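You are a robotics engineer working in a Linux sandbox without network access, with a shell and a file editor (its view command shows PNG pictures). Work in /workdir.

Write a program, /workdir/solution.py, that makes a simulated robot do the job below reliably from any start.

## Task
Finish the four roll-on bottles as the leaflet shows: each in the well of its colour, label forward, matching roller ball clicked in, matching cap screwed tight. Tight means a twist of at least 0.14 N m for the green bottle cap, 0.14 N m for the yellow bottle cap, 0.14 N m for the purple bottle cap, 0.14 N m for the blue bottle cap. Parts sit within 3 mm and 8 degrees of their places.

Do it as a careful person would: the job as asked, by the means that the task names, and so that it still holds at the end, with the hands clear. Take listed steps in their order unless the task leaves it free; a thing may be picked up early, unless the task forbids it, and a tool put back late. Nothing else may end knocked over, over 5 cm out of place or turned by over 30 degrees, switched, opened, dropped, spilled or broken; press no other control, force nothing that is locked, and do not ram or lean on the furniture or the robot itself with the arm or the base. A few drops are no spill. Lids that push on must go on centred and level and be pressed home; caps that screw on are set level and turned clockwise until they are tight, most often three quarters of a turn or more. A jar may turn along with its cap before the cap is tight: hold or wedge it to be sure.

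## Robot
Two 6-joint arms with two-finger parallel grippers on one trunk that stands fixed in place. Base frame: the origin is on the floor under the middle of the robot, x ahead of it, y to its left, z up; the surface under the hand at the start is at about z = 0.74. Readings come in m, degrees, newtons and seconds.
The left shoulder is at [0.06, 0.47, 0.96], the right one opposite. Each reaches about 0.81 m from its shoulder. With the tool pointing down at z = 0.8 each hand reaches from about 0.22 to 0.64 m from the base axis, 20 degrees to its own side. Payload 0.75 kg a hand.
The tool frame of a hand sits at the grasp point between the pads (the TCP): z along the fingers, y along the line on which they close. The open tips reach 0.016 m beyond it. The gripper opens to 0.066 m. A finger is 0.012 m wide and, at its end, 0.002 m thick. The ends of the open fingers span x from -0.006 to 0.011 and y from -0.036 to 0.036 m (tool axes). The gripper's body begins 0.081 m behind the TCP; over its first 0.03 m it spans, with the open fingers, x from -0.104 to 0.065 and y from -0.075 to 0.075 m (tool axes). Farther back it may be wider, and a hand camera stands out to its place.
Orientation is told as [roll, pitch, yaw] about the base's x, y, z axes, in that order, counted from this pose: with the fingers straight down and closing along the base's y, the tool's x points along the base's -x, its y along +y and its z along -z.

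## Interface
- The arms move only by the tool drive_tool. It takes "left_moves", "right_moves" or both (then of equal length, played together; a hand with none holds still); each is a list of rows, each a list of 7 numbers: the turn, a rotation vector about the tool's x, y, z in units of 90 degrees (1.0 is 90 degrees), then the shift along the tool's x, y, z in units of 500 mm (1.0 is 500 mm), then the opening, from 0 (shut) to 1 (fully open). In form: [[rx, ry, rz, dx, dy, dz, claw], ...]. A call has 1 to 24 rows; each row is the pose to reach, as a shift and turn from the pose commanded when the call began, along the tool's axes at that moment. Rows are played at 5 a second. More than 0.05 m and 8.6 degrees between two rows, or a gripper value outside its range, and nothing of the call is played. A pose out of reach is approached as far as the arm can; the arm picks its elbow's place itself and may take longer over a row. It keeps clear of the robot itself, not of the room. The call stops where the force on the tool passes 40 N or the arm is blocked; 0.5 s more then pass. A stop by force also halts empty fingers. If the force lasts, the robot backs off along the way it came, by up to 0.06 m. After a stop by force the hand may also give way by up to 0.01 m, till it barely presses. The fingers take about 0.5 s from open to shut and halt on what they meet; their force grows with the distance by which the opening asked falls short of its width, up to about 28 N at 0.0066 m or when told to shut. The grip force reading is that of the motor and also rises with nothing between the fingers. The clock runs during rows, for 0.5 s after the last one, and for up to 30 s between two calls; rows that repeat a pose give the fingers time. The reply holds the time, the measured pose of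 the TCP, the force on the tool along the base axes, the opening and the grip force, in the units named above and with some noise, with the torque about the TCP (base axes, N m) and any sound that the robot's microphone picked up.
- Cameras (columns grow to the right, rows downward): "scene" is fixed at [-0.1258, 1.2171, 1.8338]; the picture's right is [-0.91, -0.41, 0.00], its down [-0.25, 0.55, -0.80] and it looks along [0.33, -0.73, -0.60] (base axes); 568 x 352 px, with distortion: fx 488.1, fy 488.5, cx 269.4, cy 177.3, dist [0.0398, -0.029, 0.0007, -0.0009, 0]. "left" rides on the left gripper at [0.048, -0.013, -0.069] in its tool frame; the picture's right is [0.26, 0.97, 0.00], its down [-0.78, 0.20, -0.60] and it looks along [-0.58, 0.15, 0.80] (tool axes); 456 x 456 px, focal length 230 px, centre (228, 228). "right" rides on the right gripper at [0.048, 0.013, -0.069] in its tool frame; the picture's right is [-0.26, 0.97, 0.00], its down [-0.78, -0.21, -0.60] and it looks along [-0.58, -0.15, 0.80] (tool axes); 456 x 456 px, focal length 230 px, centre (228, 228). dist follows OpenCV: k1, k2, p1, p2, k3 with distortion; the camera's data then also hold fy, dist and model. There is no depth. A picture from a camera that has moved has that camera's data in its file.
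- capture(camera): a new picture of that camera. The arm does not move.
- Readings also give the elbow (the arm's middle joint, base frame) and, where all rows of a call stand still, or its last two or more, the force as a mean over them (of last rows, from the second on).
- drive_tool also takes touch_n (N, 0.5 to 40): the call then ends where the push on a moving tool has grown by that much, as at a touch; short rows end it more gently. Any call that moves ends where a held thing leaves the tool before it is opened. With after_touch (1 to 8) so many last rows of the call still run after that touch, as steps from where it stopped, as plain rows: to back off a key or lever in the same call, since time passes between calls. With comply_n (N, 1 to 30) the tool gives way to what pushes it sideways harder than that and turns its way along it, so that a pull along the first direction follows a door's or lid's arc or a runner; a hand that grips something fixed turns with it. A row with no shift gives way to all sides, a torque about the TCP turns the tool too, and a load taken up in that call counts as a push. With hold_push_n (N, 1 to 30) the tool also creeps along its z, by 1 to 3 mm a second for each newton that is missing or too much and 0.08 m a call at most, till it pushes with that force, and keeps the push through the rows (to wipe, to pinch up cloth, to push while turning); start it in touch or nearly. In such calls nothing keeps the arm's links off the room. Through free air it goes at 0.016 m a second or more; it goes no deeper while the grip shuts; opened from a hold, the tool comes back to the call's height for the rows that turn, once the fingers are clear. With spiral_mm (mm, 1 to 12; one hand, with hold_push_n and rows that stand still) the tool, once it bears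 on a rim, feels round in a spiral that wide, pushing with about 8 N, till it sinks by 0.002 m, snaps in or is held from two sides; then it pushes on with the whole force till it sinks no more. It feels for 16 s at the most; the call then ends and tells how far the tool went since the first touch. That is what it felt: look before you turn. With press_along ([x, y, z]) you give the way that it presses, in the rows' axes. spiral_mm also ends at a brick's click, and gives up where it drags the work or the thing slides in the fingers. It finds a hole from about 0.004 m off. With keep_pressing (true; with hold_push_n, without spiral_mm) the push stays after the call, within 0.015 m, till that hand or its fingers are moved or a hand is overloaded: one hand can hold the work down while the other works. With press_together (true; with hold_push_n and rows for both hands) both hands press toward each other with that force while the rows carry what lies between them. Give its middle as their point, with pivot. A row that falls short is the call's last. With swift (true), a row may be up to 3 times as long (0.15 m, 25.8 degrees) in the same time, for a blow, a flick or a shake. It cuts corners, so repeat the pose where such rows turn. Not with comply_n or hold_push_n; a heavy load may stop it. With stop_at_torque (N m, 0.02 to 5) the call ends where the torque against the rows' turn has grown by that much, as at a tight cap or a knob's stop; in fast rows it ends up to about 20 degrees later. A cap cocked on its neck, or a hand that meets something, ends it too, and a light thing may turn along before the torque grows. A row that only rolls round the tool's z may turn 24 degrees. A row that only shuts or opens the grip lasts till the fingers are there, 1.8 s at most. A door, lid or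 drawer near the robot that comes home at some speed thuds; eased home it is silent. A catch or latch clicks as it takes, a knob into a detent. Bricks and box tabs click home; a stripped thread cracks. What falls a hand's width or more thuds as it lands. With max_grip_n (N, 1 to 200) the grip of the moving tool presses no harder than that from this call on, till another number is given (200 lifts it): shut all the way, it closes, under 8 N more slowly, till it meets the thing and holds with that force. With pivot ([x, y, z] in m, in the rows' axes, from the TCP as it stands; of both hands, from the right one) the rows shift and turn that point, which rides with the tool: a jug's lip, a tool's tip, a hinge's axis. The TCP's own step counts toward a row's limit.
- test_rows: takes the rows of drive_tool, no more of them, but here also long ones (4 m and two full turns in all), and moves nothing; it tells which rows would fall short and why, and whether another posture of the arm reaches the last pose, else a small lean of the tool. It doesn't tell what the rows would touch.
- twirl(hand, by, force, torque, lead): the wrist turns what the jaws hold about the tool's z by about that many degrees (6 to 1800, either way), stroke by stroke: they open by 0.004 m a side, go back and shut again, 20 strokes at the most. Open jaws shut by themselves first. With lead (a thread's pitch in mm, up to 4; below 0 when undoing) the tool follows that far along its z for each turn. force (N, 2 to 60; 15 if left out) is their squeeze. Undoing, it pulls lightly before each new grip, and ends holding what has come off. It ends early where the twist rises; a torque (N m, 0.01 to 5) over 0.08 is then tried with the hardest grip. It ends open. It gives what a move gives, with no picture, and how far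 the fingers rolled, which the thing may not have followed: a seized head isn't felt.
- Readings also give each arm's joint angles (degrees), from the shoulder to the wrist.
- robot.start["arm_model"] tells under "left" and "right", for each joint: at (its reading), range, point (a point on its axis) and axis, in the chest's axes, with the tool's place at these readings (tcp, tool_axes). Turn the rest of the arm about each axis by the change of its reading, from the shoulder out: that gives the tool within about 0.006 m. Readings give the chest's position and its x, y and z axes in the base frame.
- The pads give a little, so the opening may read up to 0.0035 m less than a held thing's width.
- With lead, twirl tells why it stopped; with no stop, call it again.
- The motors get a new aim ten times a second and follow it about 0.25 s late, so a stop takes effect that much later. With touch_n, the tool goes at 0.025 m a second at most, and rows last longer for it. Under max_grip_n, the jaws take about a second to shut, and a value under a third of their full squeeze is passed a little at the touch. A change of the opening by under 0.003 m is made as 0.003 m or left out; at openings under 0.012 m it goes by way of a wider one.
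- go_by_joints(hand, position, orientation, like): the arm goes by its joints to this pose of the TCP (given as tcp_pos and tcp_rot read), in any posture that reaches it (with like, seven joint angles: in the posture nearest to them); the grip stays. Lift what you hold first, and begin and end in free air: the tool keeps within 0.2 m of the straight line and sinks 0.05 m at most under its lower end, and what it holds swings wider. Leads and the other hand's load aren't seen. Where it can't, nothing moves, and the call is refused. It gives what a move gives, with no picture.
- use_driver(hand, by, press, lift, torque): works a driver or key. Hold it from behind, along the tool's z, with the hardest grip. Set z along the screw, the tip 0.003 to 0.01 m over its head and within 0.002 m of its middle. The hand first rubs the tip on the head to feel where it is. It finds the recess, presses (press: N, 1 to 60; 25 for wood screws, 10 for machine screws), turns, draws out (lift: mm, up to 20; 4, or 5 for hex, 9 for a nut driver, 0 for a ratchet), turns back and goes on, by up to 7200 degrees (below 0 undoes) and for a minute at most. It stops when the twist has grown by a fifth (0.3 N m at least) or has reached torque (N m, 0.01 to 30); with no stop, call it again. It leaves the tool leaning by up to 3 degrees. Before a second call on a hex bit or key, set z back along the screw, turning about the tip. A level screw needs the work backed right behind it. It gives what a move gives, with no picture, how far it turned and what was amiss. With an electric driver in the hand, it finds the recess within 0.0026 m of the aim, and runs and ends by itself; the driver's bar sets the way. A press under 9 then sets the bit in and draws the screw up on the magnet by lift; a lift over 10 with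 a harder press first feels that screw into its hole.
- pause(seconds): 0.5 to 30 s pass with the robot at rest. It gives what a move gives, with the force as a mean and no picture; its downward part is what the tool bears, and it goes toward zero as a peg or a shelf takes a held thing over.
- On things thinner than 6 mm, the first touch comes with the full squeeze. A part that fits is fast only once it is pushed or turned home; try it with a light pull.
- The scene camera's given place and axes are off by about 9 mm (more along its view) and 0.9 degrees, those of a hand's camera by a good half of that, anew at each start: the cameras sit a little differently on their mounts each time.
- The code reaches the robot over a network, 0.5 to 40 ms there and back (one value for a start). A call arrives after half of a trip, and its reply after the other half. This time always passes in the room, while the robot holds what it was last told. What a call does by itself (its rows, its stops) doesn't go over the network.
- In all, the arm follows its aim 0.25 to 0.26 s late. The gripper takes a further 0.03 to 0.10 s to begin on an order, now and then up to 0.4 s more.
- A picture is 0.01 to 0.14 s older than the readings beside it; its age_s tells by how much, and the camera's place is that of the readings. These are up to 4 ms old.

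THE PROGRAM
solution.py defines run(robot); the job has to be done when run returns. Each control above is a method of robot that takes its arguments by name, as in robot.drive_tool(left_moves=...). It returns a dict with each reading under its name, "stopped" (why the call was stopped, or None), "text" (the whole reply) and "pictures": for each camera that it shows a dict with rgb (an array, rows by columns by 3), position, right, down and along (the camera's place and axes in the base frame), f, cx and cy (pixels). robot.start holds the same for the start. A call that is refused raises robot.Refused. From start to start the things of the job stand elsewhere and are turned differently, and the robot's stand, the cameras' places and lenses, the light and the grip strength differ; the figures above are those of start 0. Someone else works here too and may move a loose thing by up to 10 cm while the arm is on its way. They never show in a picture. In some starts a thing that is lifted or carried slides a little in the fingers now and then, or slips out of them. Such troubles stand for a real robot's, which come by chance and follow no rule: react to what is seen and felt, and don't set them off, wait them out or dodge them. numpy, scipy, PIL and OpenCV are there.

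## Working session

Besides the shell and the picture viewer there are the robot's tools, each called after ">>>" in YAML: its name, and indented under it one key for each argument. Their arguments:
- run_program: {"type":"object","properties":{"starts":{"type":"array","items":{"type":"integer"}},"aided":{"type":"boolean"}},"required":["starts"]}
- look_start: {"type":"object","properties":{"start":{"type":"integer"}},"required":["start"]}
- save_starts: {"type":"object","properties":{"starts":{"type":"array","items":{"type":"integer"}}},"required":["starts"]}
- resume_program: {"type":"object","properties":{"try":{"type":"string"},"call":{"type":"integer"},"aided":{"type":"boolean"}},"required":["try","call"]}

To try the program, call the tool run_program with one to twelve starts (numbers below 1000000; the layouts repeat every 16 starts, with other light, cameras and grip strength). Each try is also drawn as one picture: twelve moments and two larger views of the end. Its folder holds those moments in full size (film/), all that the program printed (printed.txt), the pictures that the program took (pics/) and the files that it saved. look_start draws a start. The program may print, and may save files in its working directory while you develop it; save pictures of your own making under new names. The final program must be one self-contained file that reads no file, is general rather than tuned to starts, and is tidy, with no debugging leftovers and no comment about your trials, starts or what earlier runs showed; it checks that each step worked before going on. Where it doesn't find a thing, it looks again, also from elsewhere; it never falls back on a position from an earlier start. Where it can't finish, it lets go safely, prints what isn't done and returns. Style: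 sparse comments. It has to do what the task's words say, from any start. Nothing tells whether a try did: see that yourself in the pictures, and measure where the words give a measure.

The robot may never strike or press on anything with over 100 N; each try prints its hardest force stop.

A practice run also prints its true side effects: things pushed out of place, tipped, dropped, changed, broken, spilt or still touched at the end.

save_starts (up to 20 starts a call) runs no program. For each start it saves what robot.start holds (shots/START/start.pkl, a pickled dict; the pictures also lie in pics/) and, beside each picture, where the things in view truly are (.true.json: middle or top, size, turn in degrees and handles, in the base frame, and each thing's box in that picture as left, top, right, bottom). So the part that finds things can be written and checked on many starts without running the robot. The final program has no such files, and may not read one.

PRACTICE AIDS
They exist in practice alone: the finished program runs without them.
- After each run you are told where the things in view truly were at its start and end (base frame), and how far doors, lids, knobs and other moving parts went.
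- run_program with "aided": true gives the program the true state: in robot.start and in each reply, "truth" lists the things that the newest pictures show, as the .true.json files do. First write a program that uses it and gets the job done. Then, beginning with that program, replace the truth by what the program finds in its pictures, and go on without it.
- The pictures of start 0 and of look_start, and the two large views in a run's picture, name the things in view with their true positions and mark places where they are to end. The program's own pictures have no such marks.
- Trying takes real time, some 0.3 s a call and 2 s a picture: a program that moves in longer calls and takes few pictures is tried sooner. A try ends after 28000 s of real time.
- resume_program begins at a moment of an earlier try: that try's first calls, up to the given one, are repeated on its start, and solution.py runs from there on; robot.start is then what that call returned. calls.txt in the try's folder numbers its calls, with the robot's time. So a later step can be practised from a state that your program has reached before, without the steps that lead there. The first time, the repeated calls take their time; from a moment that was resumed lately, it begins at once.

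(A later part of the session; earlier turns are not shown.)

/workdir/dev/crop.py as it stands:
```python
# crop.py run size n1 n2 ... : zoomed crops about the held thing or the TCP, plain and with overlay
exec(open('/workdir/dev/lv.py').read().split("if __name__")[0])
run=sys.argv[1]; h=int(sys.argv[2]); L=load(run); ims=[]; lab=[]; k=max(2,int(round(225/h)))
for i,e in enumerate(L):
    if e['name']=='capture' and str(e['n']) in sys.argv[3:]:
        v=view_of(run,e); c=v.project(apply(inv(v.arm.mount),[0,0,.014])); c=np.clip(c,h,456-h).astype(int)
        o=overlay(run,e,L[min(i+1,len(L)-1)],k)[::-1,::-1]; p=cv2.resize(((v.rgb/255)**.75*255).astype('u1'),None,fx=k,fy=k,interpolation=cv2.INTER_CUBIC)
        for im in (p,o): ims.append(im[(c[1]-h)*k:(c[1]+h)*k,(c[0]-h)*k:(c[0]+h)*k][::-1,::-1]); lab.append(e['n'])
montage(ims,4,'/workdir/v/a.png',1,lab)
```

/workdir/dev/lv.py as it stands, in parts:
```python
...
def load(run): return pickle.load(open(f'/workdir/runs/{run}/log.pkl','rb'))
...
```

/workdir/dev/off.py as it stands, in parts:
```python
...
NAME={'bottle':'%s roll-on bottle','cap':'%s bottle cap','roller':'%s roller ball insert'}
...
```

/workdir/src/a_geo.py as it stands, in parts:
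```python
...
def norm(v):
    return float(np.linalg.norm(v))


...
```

```bash
cd /workdir; python3 dev/lv.py 013_start5 225 325 | grep -E "LOOK|press|sink" | cut -c1-170;
```

```text
228 l set_bottle/sink/move 5 t340 p [501.7   4.4  71.8] err [-1.2  2.1 -4. ] 0.4 F [0.  0.5 1. ] Tz -0.04 w29.3 g24 
229 l set_bottle/sink/move 2 t341 p [502.4   3.7  68.5] err [-0.5  1.4 -3.3] 0.3 F [ 2.  -2.6  1.1] Tz -0.04 w29.3 g24 
230 l set_bottle/sink/move 2 t342 p [502.6   3.4  66.3] err [-0.2  1.1 -0.5] 0.3 F [-4.7  3.3  1. ] Tz -0.02 w29.3 g24 
231 l set_bottle/sink/move 3 t343 p [501.9   4.1  57.7] err [-1.   1.9 -3. ] 0.5 F [ 1.2 -2.   1.2] Tz -0.04 w29.3 g24 
232 l set_bottle/sink/move 2 t344 p [502.6   3.5  56.4] err [-0.2  1.2  0.6] 0.2 F [-5.2  6.1  4.4] Tz 0.02 w29.3 g24 
235 LOOK left look
238 LOOK left set_roller/fetch/take/look
244 LOOK left set_roller/fetch/take/look
247 LOOK left set_roller/hover/look
253 LOOK left set_roller/look
254 l set_roller/sink/move 2 t373 p [485.1 168.7 101.2] err [-1.2 -0.1 -0.4] 0.2 F [ 0.  -0.6  1.5] Tz 0.08 w14.5 g24 
255 l set_roller/sink/move 2 t374 p [486.8 168.3  98. ] err [ 0.4 -0.6  0.4] 0.1 F [-2.2  3.9  1.9] Tz 0.04 w14.5 g24 
256 l set_roller/sink/move 2 t375 p [487.4 168.2  96.8] err [ 1.1 -0.6  2.2] 0.2 F [-3.3  4.3  3.5] Tz 0.02 w14.5 g24 
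257 l set_roller/press 8 t377 p [486.4 169.7  94.3] err [ 5.5 -5.5 15.2] 2.4 F [ 0.9 -1.9 14.3] Tz -0.04 w14.5 g24 
261 LOOK left look
264 LOOK left set_roller/fetch/take/look
270 LOOK left set_roller/fetch/take/look
278 LOOK left set_roller/fetch/take/look
284 LOOK left set_roller/fetch/take/look
287 LOOK left set_roller/hover/look
294 LOOK left set_roller/look
295 l set_roller/sink/move 2 t431 p [493.4 114.  105.8] err [-0.3 -1.4  0.6] 0.2 F [-3.1  3.7  1.7] Tz -0.02 w15.9 g24 
296 l set_roller/sink/move 2 t432 p [492.9 114.5 102.4] err [-0.8 -0.9  1.2] 0.1 F [ 0.2 -1.2  1.6] Tz 0.11 w15.9 g24 
297 l set_roller/sink/move 2 t433 p [493.  114.7 100.1] err [-0.7 -0.7  1.9] 0.1 F [-0.7  0.5  4.2] Tz 0.13 w15.9 g24 
298 l set_roller/press 7 t435 p [492.9 115.1  99.8] err [ 6.2 -7.1 19.8] 2.6 F [ 3.4 -2.6 14.2] Tz -0.06 w15.9 g24 
299 l set_roller/press 4 t436 p [492.8 115.2  99.8] err [  8.8 -10.1  27.6] 3.6 F [ 1.2 -1.5 20.6] Tz -0.19 w15.9 g24 
300 l set_roller/press 4 t438 p [492.5 115.5  99.3] err [ 11.2 -12.9  35. ] 4.6 F [ 3.8 -3.6 24.1] Tz -0.12 w15.9 g25 
301 l set_roller/press 4 t439 p [492.3 115.5  99.2] err [ 13.9 -16.2  42.5] 5.6 F [ 4.9 -7.  29. ] Tz 0.17 w15.9 g24 
302 l set_roller/press 4 t440 p [492.2 115.6  99.2] err [ 16.7 -19.5  50.1] 6.7 F [ 3.4 -0.9 33.3] Tz -0.16 w15.9 g24 
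303 l set_roller/press 4 t442 p [492.  115.7  99. ] err [ 19.5 -22.9  57.4] 7.7 F [ 5.5 -6.5 37.6] Tz -0.02 w15.9 g24 
305 LOOK left set_roller/hover/look
307 LOOK left set_roller/hover/look
315 LOOK left set_roller/look
316 l set_roller/sink/move 4 t456 p [496.4 115.5 107.2] err [0.1 0.7 0.6] 0.1 F [-0.1  0.3  1.3] Tz -0.13 w15.9 g24 
317 l set_roller/sink/move 2 t457 p [496.6 115.8 103.3] err [0.2 1.  0.7] 0.2 F [ 0.5 -0.6  1. ] Tz 0.13 w15.9 g24 
318 l set_roller/sink/move 2 t458 p [497.5 113.7 102.4] err [ 1.2 -1.1  2.8] 0.3 F [-4.8  5.2  2.5] Tz -0.12 w15.9 g24 
319 l set_roller/press 8 t460 p [496.3 113.5 101.2] err [ 5.8 -7.5 19.2] 2.5 F [-0.1 -1.5 17.5] Tz -0.07 w15.9 g24 
320 l set_roller/press 4 t461 p [496.4 114.  101. ] err [ 8.9 -9.9 27. ] 3.6 F [-1.  -2.6 22.9] Tz 0.13 w15.9 g24 
321 l set_roller/press 4 t463 p [496.5 114.5 101. ] err [ 12.1 -12.5  34.9] 4.5 F [-2.5  1.  27.6] Tz -0.16 w15.9 g24 
322 l set_roller/press 4 t464 p [496.4 114.6 100.9] err [ 15.2 -15.6  42.6] 5.6 F [ 1.3 -2.9 33.8] Tz 0.12 w15.9 g24 
323 l set_roller/press 4 t465 p [496.2 114.8 100.9] err [ 18.3 -18.7  50.2] 6.6 F [ 1.3 -3.2 38.1] Tz 0.09 w15.9 g24 
324 l set_roller/press 4 t466 p [496.4 114.4 101.5] err [ 21.8 -22.4  58.5] 7.8 F [-2.6  1.9  4.3] Tz -0.14 w15.9 g24 stopped in row 3 (left hand): the force on the tool 
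325 r set_roller/press 0 t468 p [ 267.9 -450.7  281. ] err [-2.2 -0.9  1. ] 0.3 F [ 0.6 -0.2  0.1] Tz -0.01 w40.3 g0 
```

```bash
cd /workdir; python3 dev/crop.py 013_start5 75 284 287 294 305 307 315
```

```text
(no output)
```

View /workdir/v/a.png

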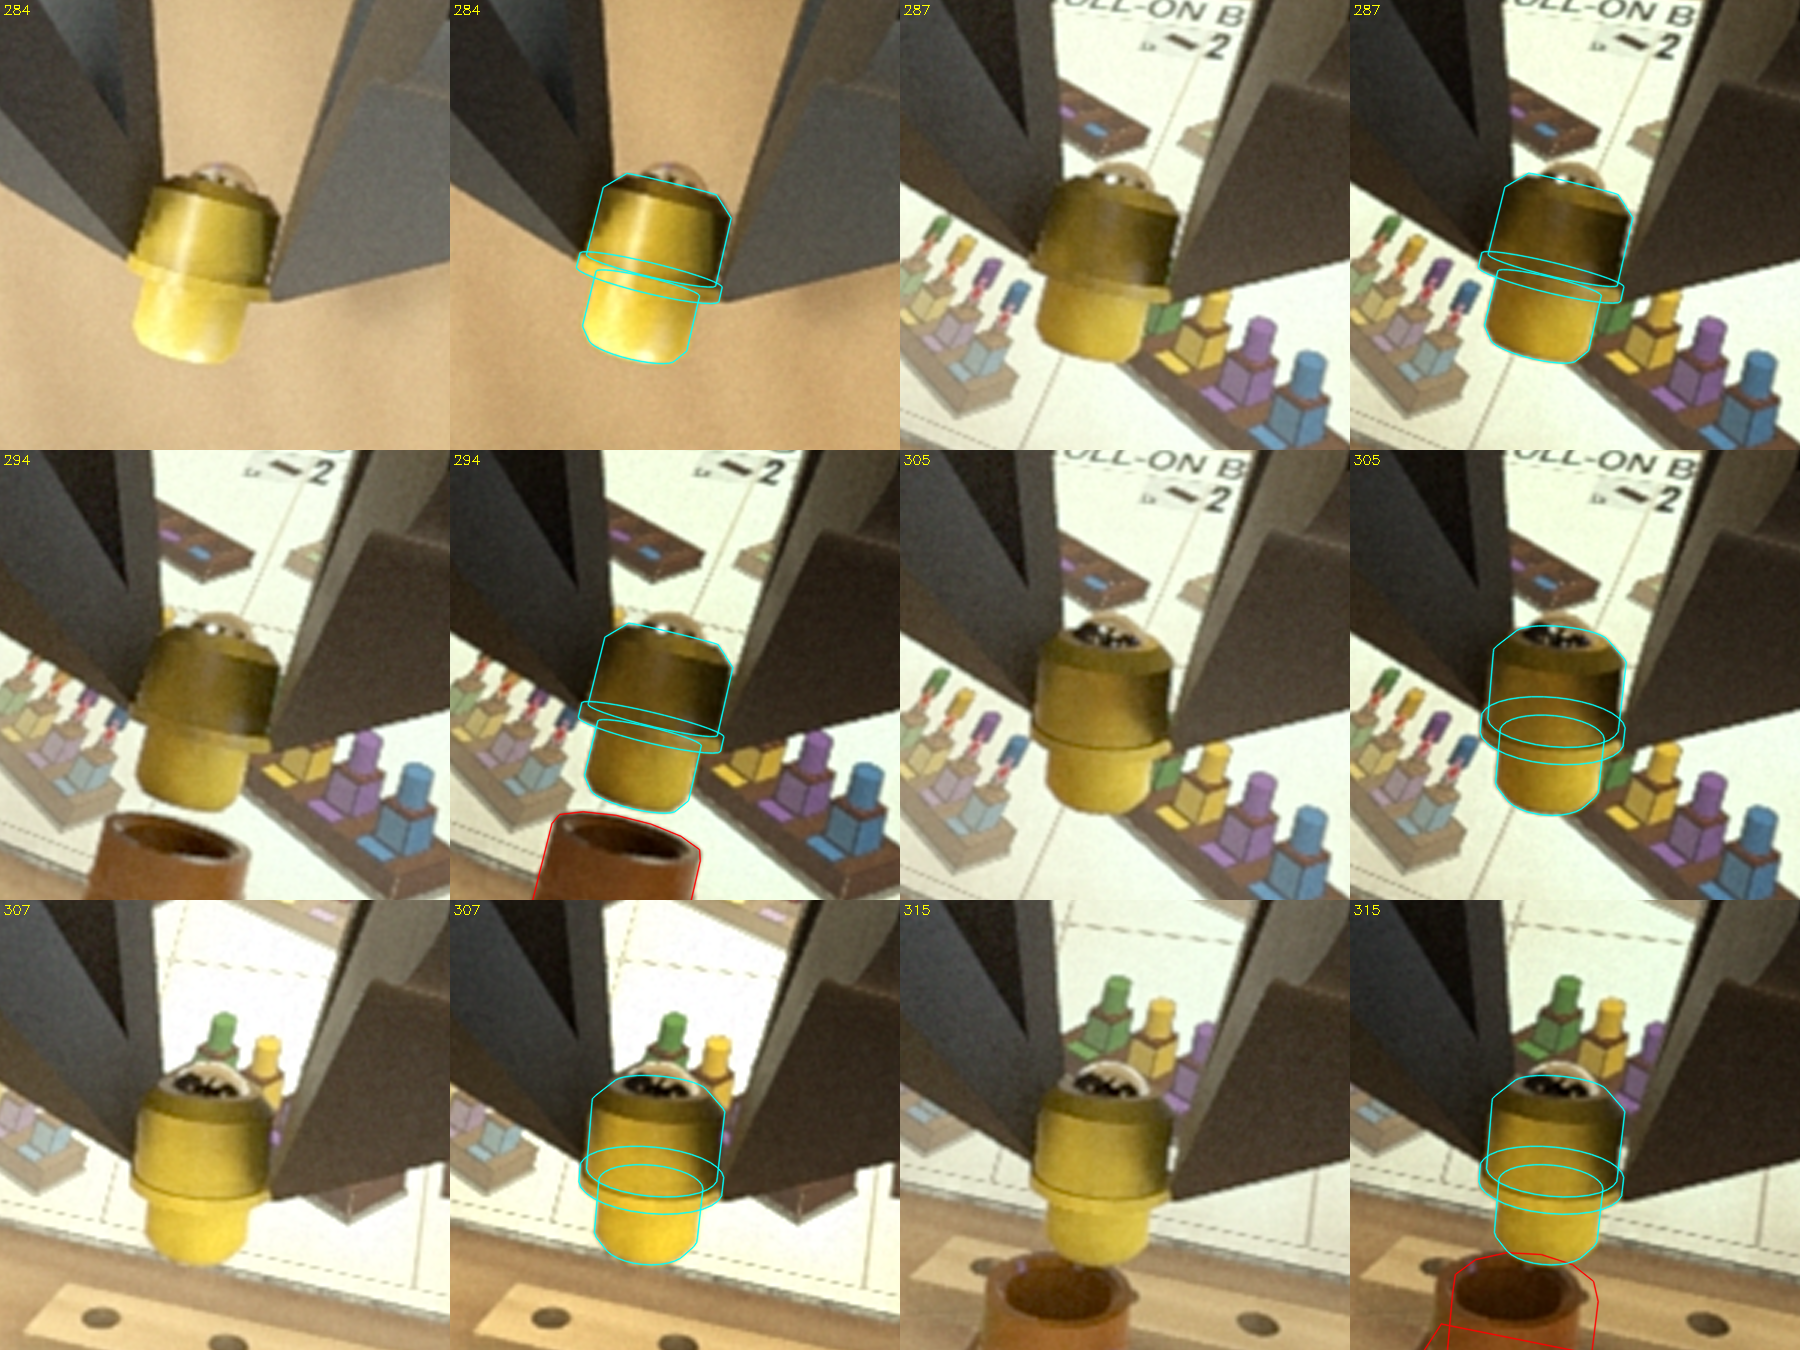

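```bash
cd /workdir; cat > dev/mv.py <<'E'
# mv.py run : when did things truly move (aided runs), while not held
exec(open('/workdir/dev/lv.py').read().split("if __name__")[0])
for run in sys.argv[1:]:
    L=load(run); last={}; print(run)
    for e in L:
        for t in e['reply'].get('truth') or []:
            c=np.array(t['centre']); p=last.get(t['name'])
            mine=[k for k in e['things'] if t['name']==('bottle rack' if k=='rack' else NAME[k.split()[1]]%k.split()[0])]
            st=e['things'][mine[0]][0] if mine else 'other'
            if p and norm(c-p[0])>.004 and st!='held' and p[2]!='held': print('  ',t['name'],'between',p[1],e['n'],p[0],c,t['yaw'],t['tilt'],st)
            last[t['name']]=(c,e['n'],st)
E
python3 dev/mv.py 013_start{0,1,2,3,5,7}; python3 dev/lv.py 013_start2 190 222 | cut -c1-170; python3 dev/lv.py 013_start7 48 125 | grep LOOK | tail -22 | tr '\n' ';'
```

```text
013_start0
013_start1
   blue roll-on bottle between 384 385 [ 0.46 -0.14  0.79] [ 0.46 -0.14  0.79] -90.0 1 fitted
   blue roll-on bottle between 385 386 [ 0.46 -0.14  0.79] [ 0.46 -0.14  0.79] -89.0 0 fitted
   green bottle cap between 395 396 [ 0.35 -0.25  0.75] [ 0.36 -0.24  0.75] -179.0 90 loose
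013_start2
   yellow roller ball insert between 195 196 [0.3  0.11 0.75] [0.37 0.07 0.75] 18.0 95 loose
   bottle rack between 247 248 [0.44 0.09 0.76] [0.42 0.1  0.76] -84.0 0 loose
   green roll-on bottle between 247 248 [0.44 0.17 0.79] [0.42 0.18 0.79] -84.0 0 fitted
   yellow roll-on bottle between 247 248 [0.44 0.12 0.79] [0.43 0.13 0.79] -84.0 0 fitted
   purple roll-on bottle between 247 248 [0.44 0.06 0.79] [0.43 0.07 0.79] -84.0 0 fitted
   blue roll-on bottle between 247 248 [0.45 0.01 0.79] [0.44 0.02 0.79] -85.0 0 fitted
   green roller ball insert between 247 248 [0.44 0.17 0.83] [0.42 0.18 0.83] 79.0 0 fitted
   bottle rack between 268 269 [0.42 0.1  0.76] [0.41 0.11 0.76] -82.0 0 loose
   green roll-on bottle between 268 269 [0.42 0.18 0.79] [0.41 0.19 0.79] -82.0 0 fitted
   yellow roll-on bottle between 268 269 [0.42 0.13 0.79] [0.42 0.14 0.79] -82.0 0 fitted
   purple roll-on bottle between 268 269 [0.43 0.07 0.79] [0.42 0.09 0.79] -82.0 0 fitted
   blue roll-on bottle between 268 269 [0.44 0.02 0.79] [0.43 0.03 0.79] -82.0 0 fitted
   green roller ball insert between 268 269 [0.42 0.18 0.83] [0.41 0.19 0.83] 82.0 0 fitted
   bottle rack between 286 287 [0.41 0.11 0.76] [0.41 0.12 0.76] -79.0 0 loose
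   green roll-on bottle between 286 287 [0.41 0.19 0.79] [0.4  0.2  0.79] -79.0 0 fitted
   yellow roll-on bottle between 286 287 [0.41 0.14 0.79] [0.41 0.14 0.79] -79.0 0 fitted
   purple roll-on bottle between 286 287 [0.42 0.09 0.79] [0.42 0.09 0.79] -79.0 0 fitted
   blue roll-on bottle between 286 287 [0.43 0.03 0.79] [0.43 0.04 0.79] -80.0 0 fitted
   green roller ball insert between 286 287 [0.41 0.19 0.83] [0.4  0.2  0.83] 84.0 0 fitted
013_start3
   purple roller ball insert between 54 55 [ 0.51 -0.08  0.75] [ 0.51 -0.08  0.75] 81.0 95 loose
   green roller ball insert between 212 213 [ 0.59 -0.08  0.75] [ 0.6  -0.08  0.75] 60.0 87 loose
   blue bottle cap between 527 528 [0.42 0.12 0.75] [0.36 0.14 0.75] -98.0 90 loose
013_start5
013_start7
   green roller ball insert between 60 61 [ 0.36 -0.09  0.75] [ 0.36 -0.09  0.75] 56.0 95 loose
   blue bottle cap between 75 76 [ 0.36 -0.16  0.75] [ 0.35 -0.17  0.75] -151.0 90 loose
190 l set_roller/move 5 t272 p [449.9 171.6 101.6] err [ 0.8 -1.5  1.5] 0.6 F [-2.7  1.6 -4.7] Tz 0.13 w14.5 g28 
191 l set_roller/let_go/open_to 1 t273 p [450.7 171.2 102.5] err [ 1.6 -1.9  2.5] 0.2 F [ 0.7 -0.8 -3.8] Tz 0.02 w25.5 g0 
192 l set_roller/let_go/move 4 t274 p [450.5 171.9 152. ] err [0.6 0.2 0.6] 0.2 F [ 1.1 -0.6 -2.6] Tz 0.07 w25.5 g0 
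193 LOOK left look
194 l set_roller/fetch/take/travel 20 t279 p [305.8 104.5  69.8] err [-1.9  1.9  0.5] 0.1 F [-0.1  0.1  1.9] Tz 0.01 w65.6 g0 
195 LOOK left set_roller/fetch/take/look
196 l set_roller/fetch/take/move 3 t281 p [306.  103.5  44.5] err [-1.7  1.1  0.1] 0.4 F [ 0.2 -0.2  1.7] Tz -0.02 w29.5 g0 
197 l set_roller/fetch/take/move 3 t282 p [309.  100.2  27.5] err [ 1.3 -2.2  0.1] 0.4 F [-4.8  4.3  1.8] Tz -0.02 w29.5 g0 
198 l set_roller/fetch/take/move 3 t283 p [309.3 101.9  19.9] err [ 1.5 -0.5  0.5] 0.4 F [-2.5  3.   2.3] Tz 0.06 w29.5 g0 
199 l set_roller/fetch/take/open_to 1 t284 p [309.8 101.6  19.4] err [ 2.  -0.8 -0. ] 0.5 F [-1.3  1.1  1.9] Tz 0.02 w0.0 g19 
200 l set_roller/fetch/take/open_to 3 t285 p [310.4 102.1  19.1] err [ 2.7 -0.3 -0.4] 0.5 F [-2.9  3.1  1.3] Tz 0.02 w29.9 g0 
201 l set_roller/fetch/take/move 4 t287 p [308.8 102.7  69.7] err [1.1 0.3 0.2] 0.2 F [ 0.1 -1.7 -3.5] Tz 0.05 w29.9 g0 
202 l set_roller/fetch/take/travel 3 t288 p [308.9 102.3  70. ] err [ 1.2 -0.1  0.6] 0.4 F [-0.7  2.2  1.4] Tz -0.04 w66.0 g0 
203 LOOK left set_roller/fetch/take/look
204 l set_roller/fetch/take/find/look_at/travel 9 t291 p [305.4  88.5 130.1] err [-1.2  0.6  0.2] 0.1 F [ 2.5 -5.3 -1.2] Tz 0.07 w66.0 g0 
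205 LOOK left set_roller/fetch/take/find/look_at/look
206 l set_roller/fetch/take/travel 7 t294 p [365.7  68.3  65.9] err [-0.9 -0.   0.3] 0.2 F [-2.6  2.7  1.4] Tz -0.03 w66.0 g0 
207 LOOK left set_roller/fetch/take/look
208 l set_roller/fetch/take/move 3 t295 p [364.7  69.7  39.9] err [-1.9  1.5 -0.8] 0.2 F [ 0.6 -0.9  1.5] Tz 0.02 w29.9 g0 
209 l set_roller/fetch/take/move 3 t296 p [368.5  67.3  25.7] err [ 1.9 -0.9  2. ] 0.3 F [-1.5  2.3  2. ] Tz 0.10 w29.9 g0 
210 l set_roller/fetch/take/move 3 t297 p [365.1  68.8  14.7] err [-1.5  0.6 -1. ] 0.3 F [ 0.1 -0.9  2.1] Tz -0.02 w29.9 g0 
211 l set_roller/fetch/take/open_to 1 t298 p [366.1  69.5  14.7] err [-0.5  1.3 -1. ] 0.1 F [0.3 0.  6.5] Tz 0.05 w15.2 g28 
212 l set_roller/fetch/take/move 3 t299 p [366.6  66.3  56. ] err [ 0.  -1.9  0.4] 0.4 F [ 2.  -0.5 -3.8] Tz -0.05 w15.2 g29 
213 LOOK left set_roller/fetch/take/look
214 l set_roller/fetch/put_down/travel 23 t305 p [338.1  92.5  50.5] err [17.6 -8.2 -3.9] 102.5 F [ 3.1 -4.5 -2.8] Tz -0.04 w15.2 g28 
215 l set_roller/fetch/put_down/travel 16 t308 p [317.8 102.6  53. ] err [-2.7  1.9 -1.4] 0.7 F [ 3.6 -4.3 -3.1] Tz -0.05 w15.2 g28 
216 l set_roller/fetch/put_down/move 3 t309 p [318.4 102.1  26.3] err [-2.1  1.4 -0.1] 0.1 F [-0.1 -1.1  2.6] Tz -0.07 w15.2 g28 
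217 l set_roller/fetch/put_down/move 3 t311 p [320.8  99.4  14.6] err [ 0.4 -1.3  1.2] 0.3 F [-3.1  4.8  5.9] Tz -0.04 w15.2 g28 
218 l set_roller/fetch/put_down/let_go/open_to 1 t312 p [320.9  99.3  14.6] err [ 0.5 -1.3  1.2] 0.3 F [ 0.8 -0.2  0.1] Tz 0.04 w26.2 g0 
219 l set_roller/fetch/put_down/let_go/move 4 t313 p [321.9  97.4  64.9] err [ 1.  -2.1  0.4] 0.2 F [ 1.2  0.1 -4. ] Tz 0.03 w26.2 g0 
220 l set_roller/fetch/take/travel 24 t319 p [311.1  93.   56.9] err [-3.1  4.6 -7.1] 19.1 F [-2.7  5.2  1.8] Tz -0.01 w66.0 g0 
221 l set_roller/fetch/take/travel 5 t321 p [312.7  88.1  63.1] err [-1.5 -0.2 -0.9] 0.2 F [-2.8  6.2  1.2] Tz -0.04 w66.0 g0 
222 LOOK left set_roller/fetch/take/look
50 LOOK left make_room/take/look;56 LOOK left make_room/take/look;64 LOOK right make_room/take/look;70 LOOK right make_room/take/look;80 LOOK left set_bottle/fetch/take/look;83 LOOK left set_bottle/fetch/take/find/look_at/look;86 LOOK left set_bottle/fetch/take/look;89 LOOK left set_bottle/fetch/take/find/look_at/look;92 LOOK left set_bottle/fetch/take/look;95 LOOK left set_bottle/fetch/take/find/look_at/look;98 LOOK left set_bottle/fetch/take/look;101 LOOK left set_bottle/fetch/take/find/look_at/look;104 LOOK left set_bottle/fetch/take/look;107 LOOK left set_bottle/fetch/take/find/look_at/look;110 LOOK left set_bottle/fetch/take/look;113 LOOK left set_bottle/fetch/take/find/look_at/look;116 LOOK left set_bottle/fetch/take/look;119 LOOK left set_bottle/fetch/take/find/look_at/look;122 LOOK left set_bottle/fetch/take/look;125 LOOK left set_bottle/fetch/take/find/look_at/look;
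```

```bash
cd /workdir; python3 dev/lv.py 013_start2 222 252 | cut -c1-170; grep -A22 "yellow roller has moved" runs/013_start2/printed.txt | cut -c1-150; python3 dev/crop.py 013_start2 75 228 231 233 238 240 241 249 250
```

```text
222 LOOK left set_roller/fetch/take/look
223 l set_roller/fetch/take/move 3 t322 p [311.   87.9  38.9] err [-1.5 -0.7 -0.2] 0.3 F [-1.8  4.8  2.6] Tz -0.01 w29.9 g0 
224 l set_roller/fetch/take/move 3 t323 p [312.9  87.9  21.9] err [ 0.3 -0.7 -0.2] 0.2 F [-2.7  4.9  1.9] Tz 0.09 w29.9 g0 
225 l set_roller/fetch/take/move 3 t324 p [313.6  88.7  14.3] err [1.  0.1 0.2] 0.3 F [-1.9  4.6  2.4] Tz 0.07 w29.9 g0 
226 l set_roller/fetch/take/open_to 1 t325 p [313.8  87.5  13.7] err [ 1.2 -1.1 -0.4] 0.2 F [-0.6 -0.2  0.7] Tz 0.02 w15.8 g28 
227 l set_roller/fetch/take/move 4 t326 p [312.2  90.9  54. ] err [-0.4  2.2 -0. ] 0.5 F [ 1.9 -3.9 -3.9] Tz -0.12 w15.8 g28 
228 LOOK left set_roller/fetch/take/look
229 l set_roller/hover/travel 24 t332 p [427.2 114.4 129.6] err [-10.5   1.9  -0.5] 23.1 F [ 2.1 -5.9 -3.6] Tz 0.16 w15.8 g28 
230 l set_roller/hover/travel 6 t334 p [435.9 112.8 127.9] err [-1.8  0.3 -2.1] 0.5 F [ 2.1 -4.  -2.1] Tz 0.14 w15.8 g28 
231 LOOK left set_roller/hover/look
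232 l set_roller/line_up/move 3 t335 p [435.2 112.5 121.7] err [-2.   0.1 -0.9] 0.5 F [-0.8 -0.4  1.8] Tz 0.16 w15.8 g28 
233 l set_roller/line_up/move 2 t336 p [437.5 111.1 116.7] err [ 0.4 -1.4  0.1] 0.5 F [-2.1  2.2  0.8] Tz 0.05 w15.8 g28 
234 l set_roller/line_up/move 2 t337 p [436.3 113.4 112.4] err [-0.9  0.9 -0.2] 0.2 F [-1.1 -0.2  1.5] Tz 0.07 w15.8 g28 
235 l set_roller/line_up/move 2 t338 p [438.  110.8 112.4] err [ 0.8 -1.6  0.8] 0.3 F [-1.1  3.2  1.5] Tz 0.12 w15.8 g28 
236 l set_roller/line_up/move 2 t339 p [436.8 113.7 109.5] err [-0.4  1.2 -1.1] 0.4 F [-0.8 -0.7  1.4] Tz 0.09 w15.8 g28 
237 l set_roller/line_up/move 2 t340 p [437.2 112.  110.2] err [ 0.  -0.4  0.2] 0.4 F [-2.4  4.   1. ] Tz 0.07 w15.8 g28 
238 LOOK left set_roller/look
239 l set_roller/sink/move 2 t341 p [436.9 112.9 105.8] err [-0.3  0.5  0.1] 0.3 F [-0.1 -0.1  2.3] Tz -0.06 w15.8 g28 
240 l set_roller/sink/move 2 t342 p [436.9 113.5 100.8] err [-0.3  1.1 -0.8] 0.4 F [-1.2  2.2  2.7] Tz -0.01 w15.8 g28 
241 l set_roller/sink/move 2 t343 p [439.  111.5 100.9] err [ 1.8 -1.   2.3] 0.2 F [-2.8  4.   2.5] Tz -0.04 w15.8 g28 
242 l set_roller/press 7 t345 p [439.  113.1  99.9] err [ 5.3 -5.7 16.4] 2.5 F [-0.5 -0.6 16. ] Tz -0.04 w15.8 g28 
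243 l set_roller/press 4 t346 p [438.8 113.3  99.8] err [ 7.3 -8.5 23.1] 3.3 F [ 2.2 -2.6 20.3] Tz -0.01 w15.8 g28 
244 l set_roller/press 4 t348 p [438.8 113.5  99.8] err [  9.6 -11.5  29.8] 4.2 F [ 1.4 -3.9 24.4] Tz 0.12 w16.1 g28 
245 l set_roller/press 4 t349 p [438.7 113.4  99.8] err [ 11.9 -14.8  36.5] 5.0 F [ 2.  -3.5 26.6] Tz -0.13 w16.1 g28 
246 l set_roller/press 4 t350 p [438.6 113.6  99.6] err [ 14.2 -17.9  42.8] 5.8 F [ 3.1 -4.9 34.3] Tz 0.13 w16.1 g28 
247 l set_roller/press 4 t352 p [438.5 113.7  99.6] err [ 16.5 -21.1  49.3] 6.7 F [ 2.9 -5.4 39.4] Tz 0.00 w16.1 g28 
248 l set_roller/hover/travel 8 t354 p [438.1 112.7 128.8] err [ 0.3  0.3 -1.2] 0.3 F [-2.6  3.5  1.6] Tz 0.13 w15.8 g29 
249 LOOK left set_roller/hover/look
250 l set_roller/hover/travel 11 t357 p [438.7 113.2 130.1] err [-1.7 -0.4 -0.4] 0.3 F [ 0.3 -0.5  1.9] Tz 0.17 w15.8 g28 
251 LOOK left set_roller/hover/look
252 l set_roller/line_up/move 2 t358 p [438.9 112.7 121.8] err [-1.5 -0.8 -0.8] 0.3 F [ 0.4 -1.2  2. ] Tz 0.15 w15.8 g28 
the yellow roller has moved
   local yellow roller [-0.6  0.   0.5] 0.7997055128027254 199.92637820068134
   gap 16 [-2.   0.2 -1. ]
   gap 10 [ 0.4 -1.3  0.1]
   gap 6 [-0.9  1.1 -0.3]
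   gap 5 [ 0.8 -1.5  0.7]
   gap 4 [-0.3  1.4 -1.1]
   gap 3.5 [ 0.  -0.3  0. ]
   sink 7 [-0.3  0.6  7. ] [-0.1 -0.1  2.3]
   sink 3 [-0.3  1.3  2. ] [-1.2  2.2  2.7]
   sink 0 [ 1.8 -0.9  2.2] [-2.8  4.   2.5]
   press 10 [1.9 0.8 1.2] [-0.5 -0.6 16. ]
   press 14 [1.7 1.  1.1] [ 2.2 -2.6 20.3]
   press 18 [1.7 1.2 1.1] [ 1.4 -3.9 24.4]
   press 22 [1.6 1.1 1.1] [ 2.  -3.5 26.6]
   press 26 [1.5 1.4 0.9] [ 3.1 -4.9 34.3]
   press 30 [1.4 1.5 0.9] [ 2.9 -5.4 39.4]
   no local yellow roller (np.float64(0.0), np.float64(0.0))
   gap 16 [-1.6 -0.8 -0.9]
   gap 10 [-1.9  0.2 -1. ]
   gap 6 [ 0.6 -1.5  1. ]
   gap 5 [ 0.1  0.7 -0.9]
   gap 4 [ 1.3 -1.1  1.4]
```

View /workdir/v/a.png

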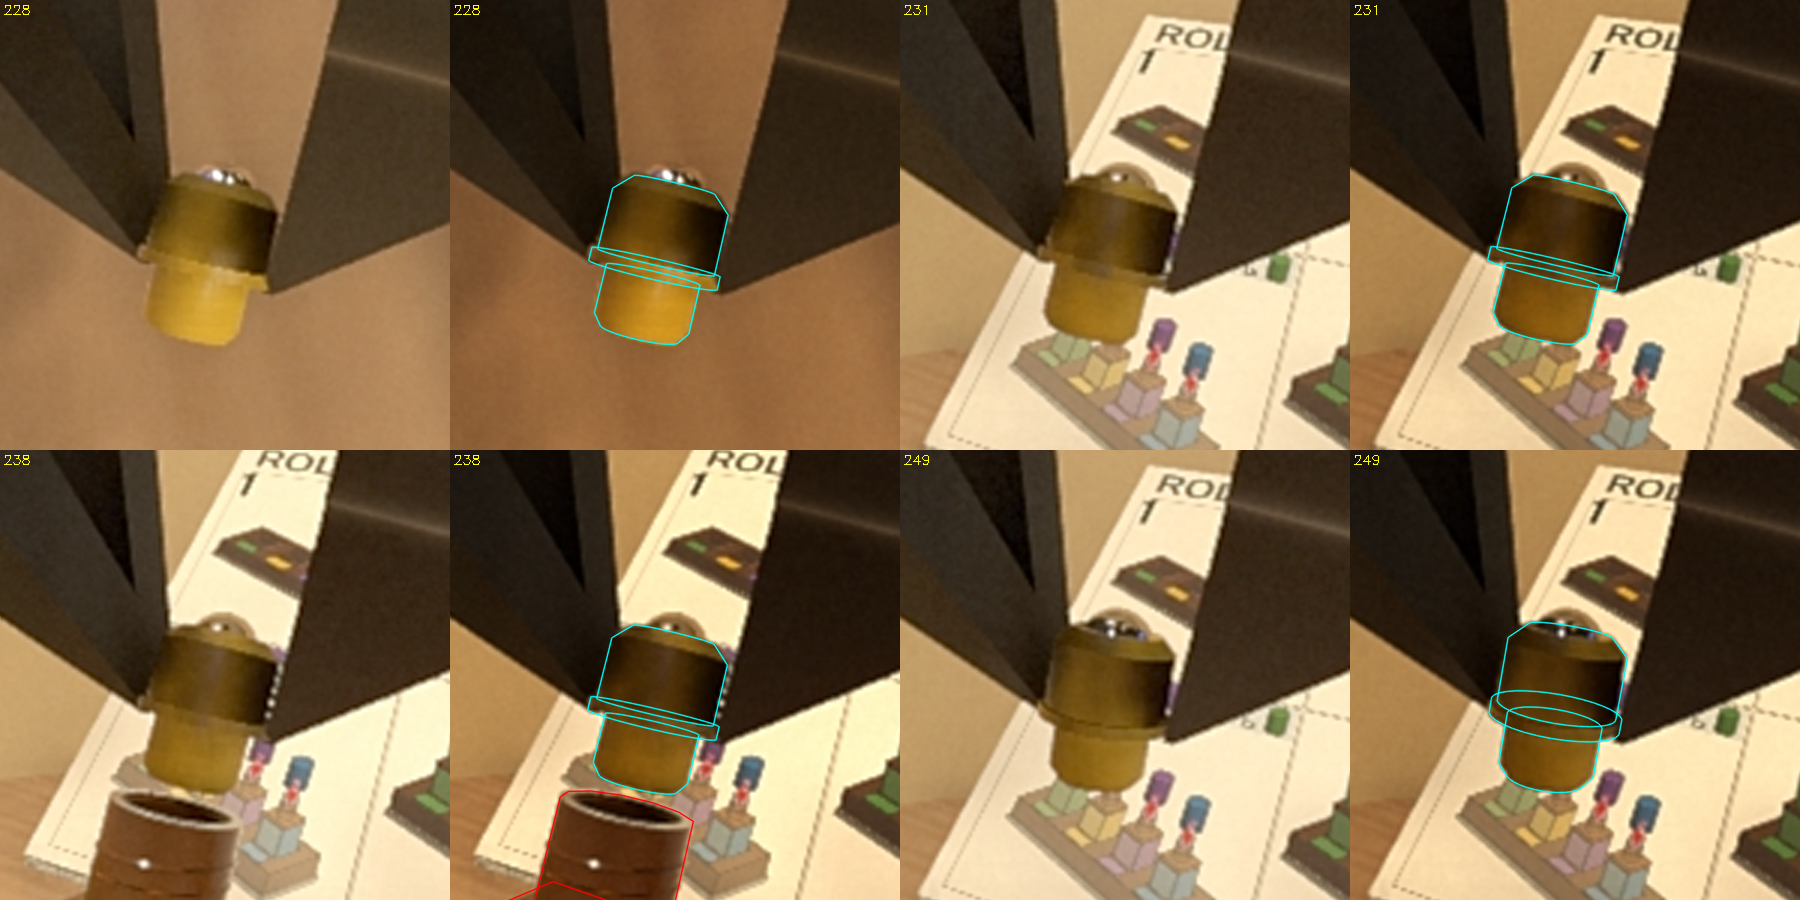

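```bash
cd /workdir; python3 dev/lv.py 013_start0 71 81 | cut -c1-170; python3 dev/lv.py 013_start7 80 86 p; cp v/a.png v/b.png;  python3 dev/lv.py 013_start0 72 80 p; python3 - <<'E'
import cv2,numpy as np
a=cv2.imread('/workdir/v/a.png');b=cv2.imread('/workdir/v/b.png');print(a.shape,b.shape)
cv2.imwrite('/workdir/v/a.png',np.vstack([a[:900],b[:900]]))
E
```

```text
71 LOOK left look
72 l set_bottle/fetch/take/travel/park/travel 15 t116 p [270.2 450.  279.9] err [ 0.4 -0.1 -0.1] 0.3 F [ 3.7 -0.3  1.4] Tz 0.00 w40.2 g0 
73 r set_bottle/fetch/take/travel 19 t121 p [ 438.6 -134.    96.6] err [-1.9 -0.2 -0.4] 0.4 F [-0.2  0.6  1.7] Tz -0.11 w65.9 g0 
74 LOOK right set_bottle/fetch/take/look
75 r set_bottle/fetch/take/move 3 t122 p [ 439.8 -133.8   73.1] err [-0.3 -0.7  0.7] 0.2 F [-3.2 -4.1  2.1] Tz -0.17 w42.9 g0 
76 r set_bottle/fetch/take/move 3 t123 p [ 440.6 -131.9   55.5] err [0.5 1.2 0.1] 0.3 F [-2.9 -3.2  2.3] Tz -0.14 w42.9 g0 
77 r set_bottle/fetch/take/move 3 t124 p [ 440.9 -131.7   46.8] err [ 0.8  1.3 -0.6] 0.3 F [-2.3 -2.9  2.1] Tz -0.16 w42.9 g0 
78 r set_bottle/fetch/take/open_to 1 t126 p [ 441.1 -131.6   46.9] err [ 1.   1.4 -0.5] 0.3 F [-1.8 -3.   3.1] Tz -0.04 w29.3 g28 
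79 r set_bottle/fetch/take/move 3 t127 p [ 439.5 -134.1   84.8] err [-0.7 -1.  -2.6] 0.2 F [ 2.7  3.9 -4.1] Tz 0.11 w29.3 g28 
80 LOOK right set_bottle/fetch/take/look
(900, 1800, 3) (1800, 1800, 3)
```

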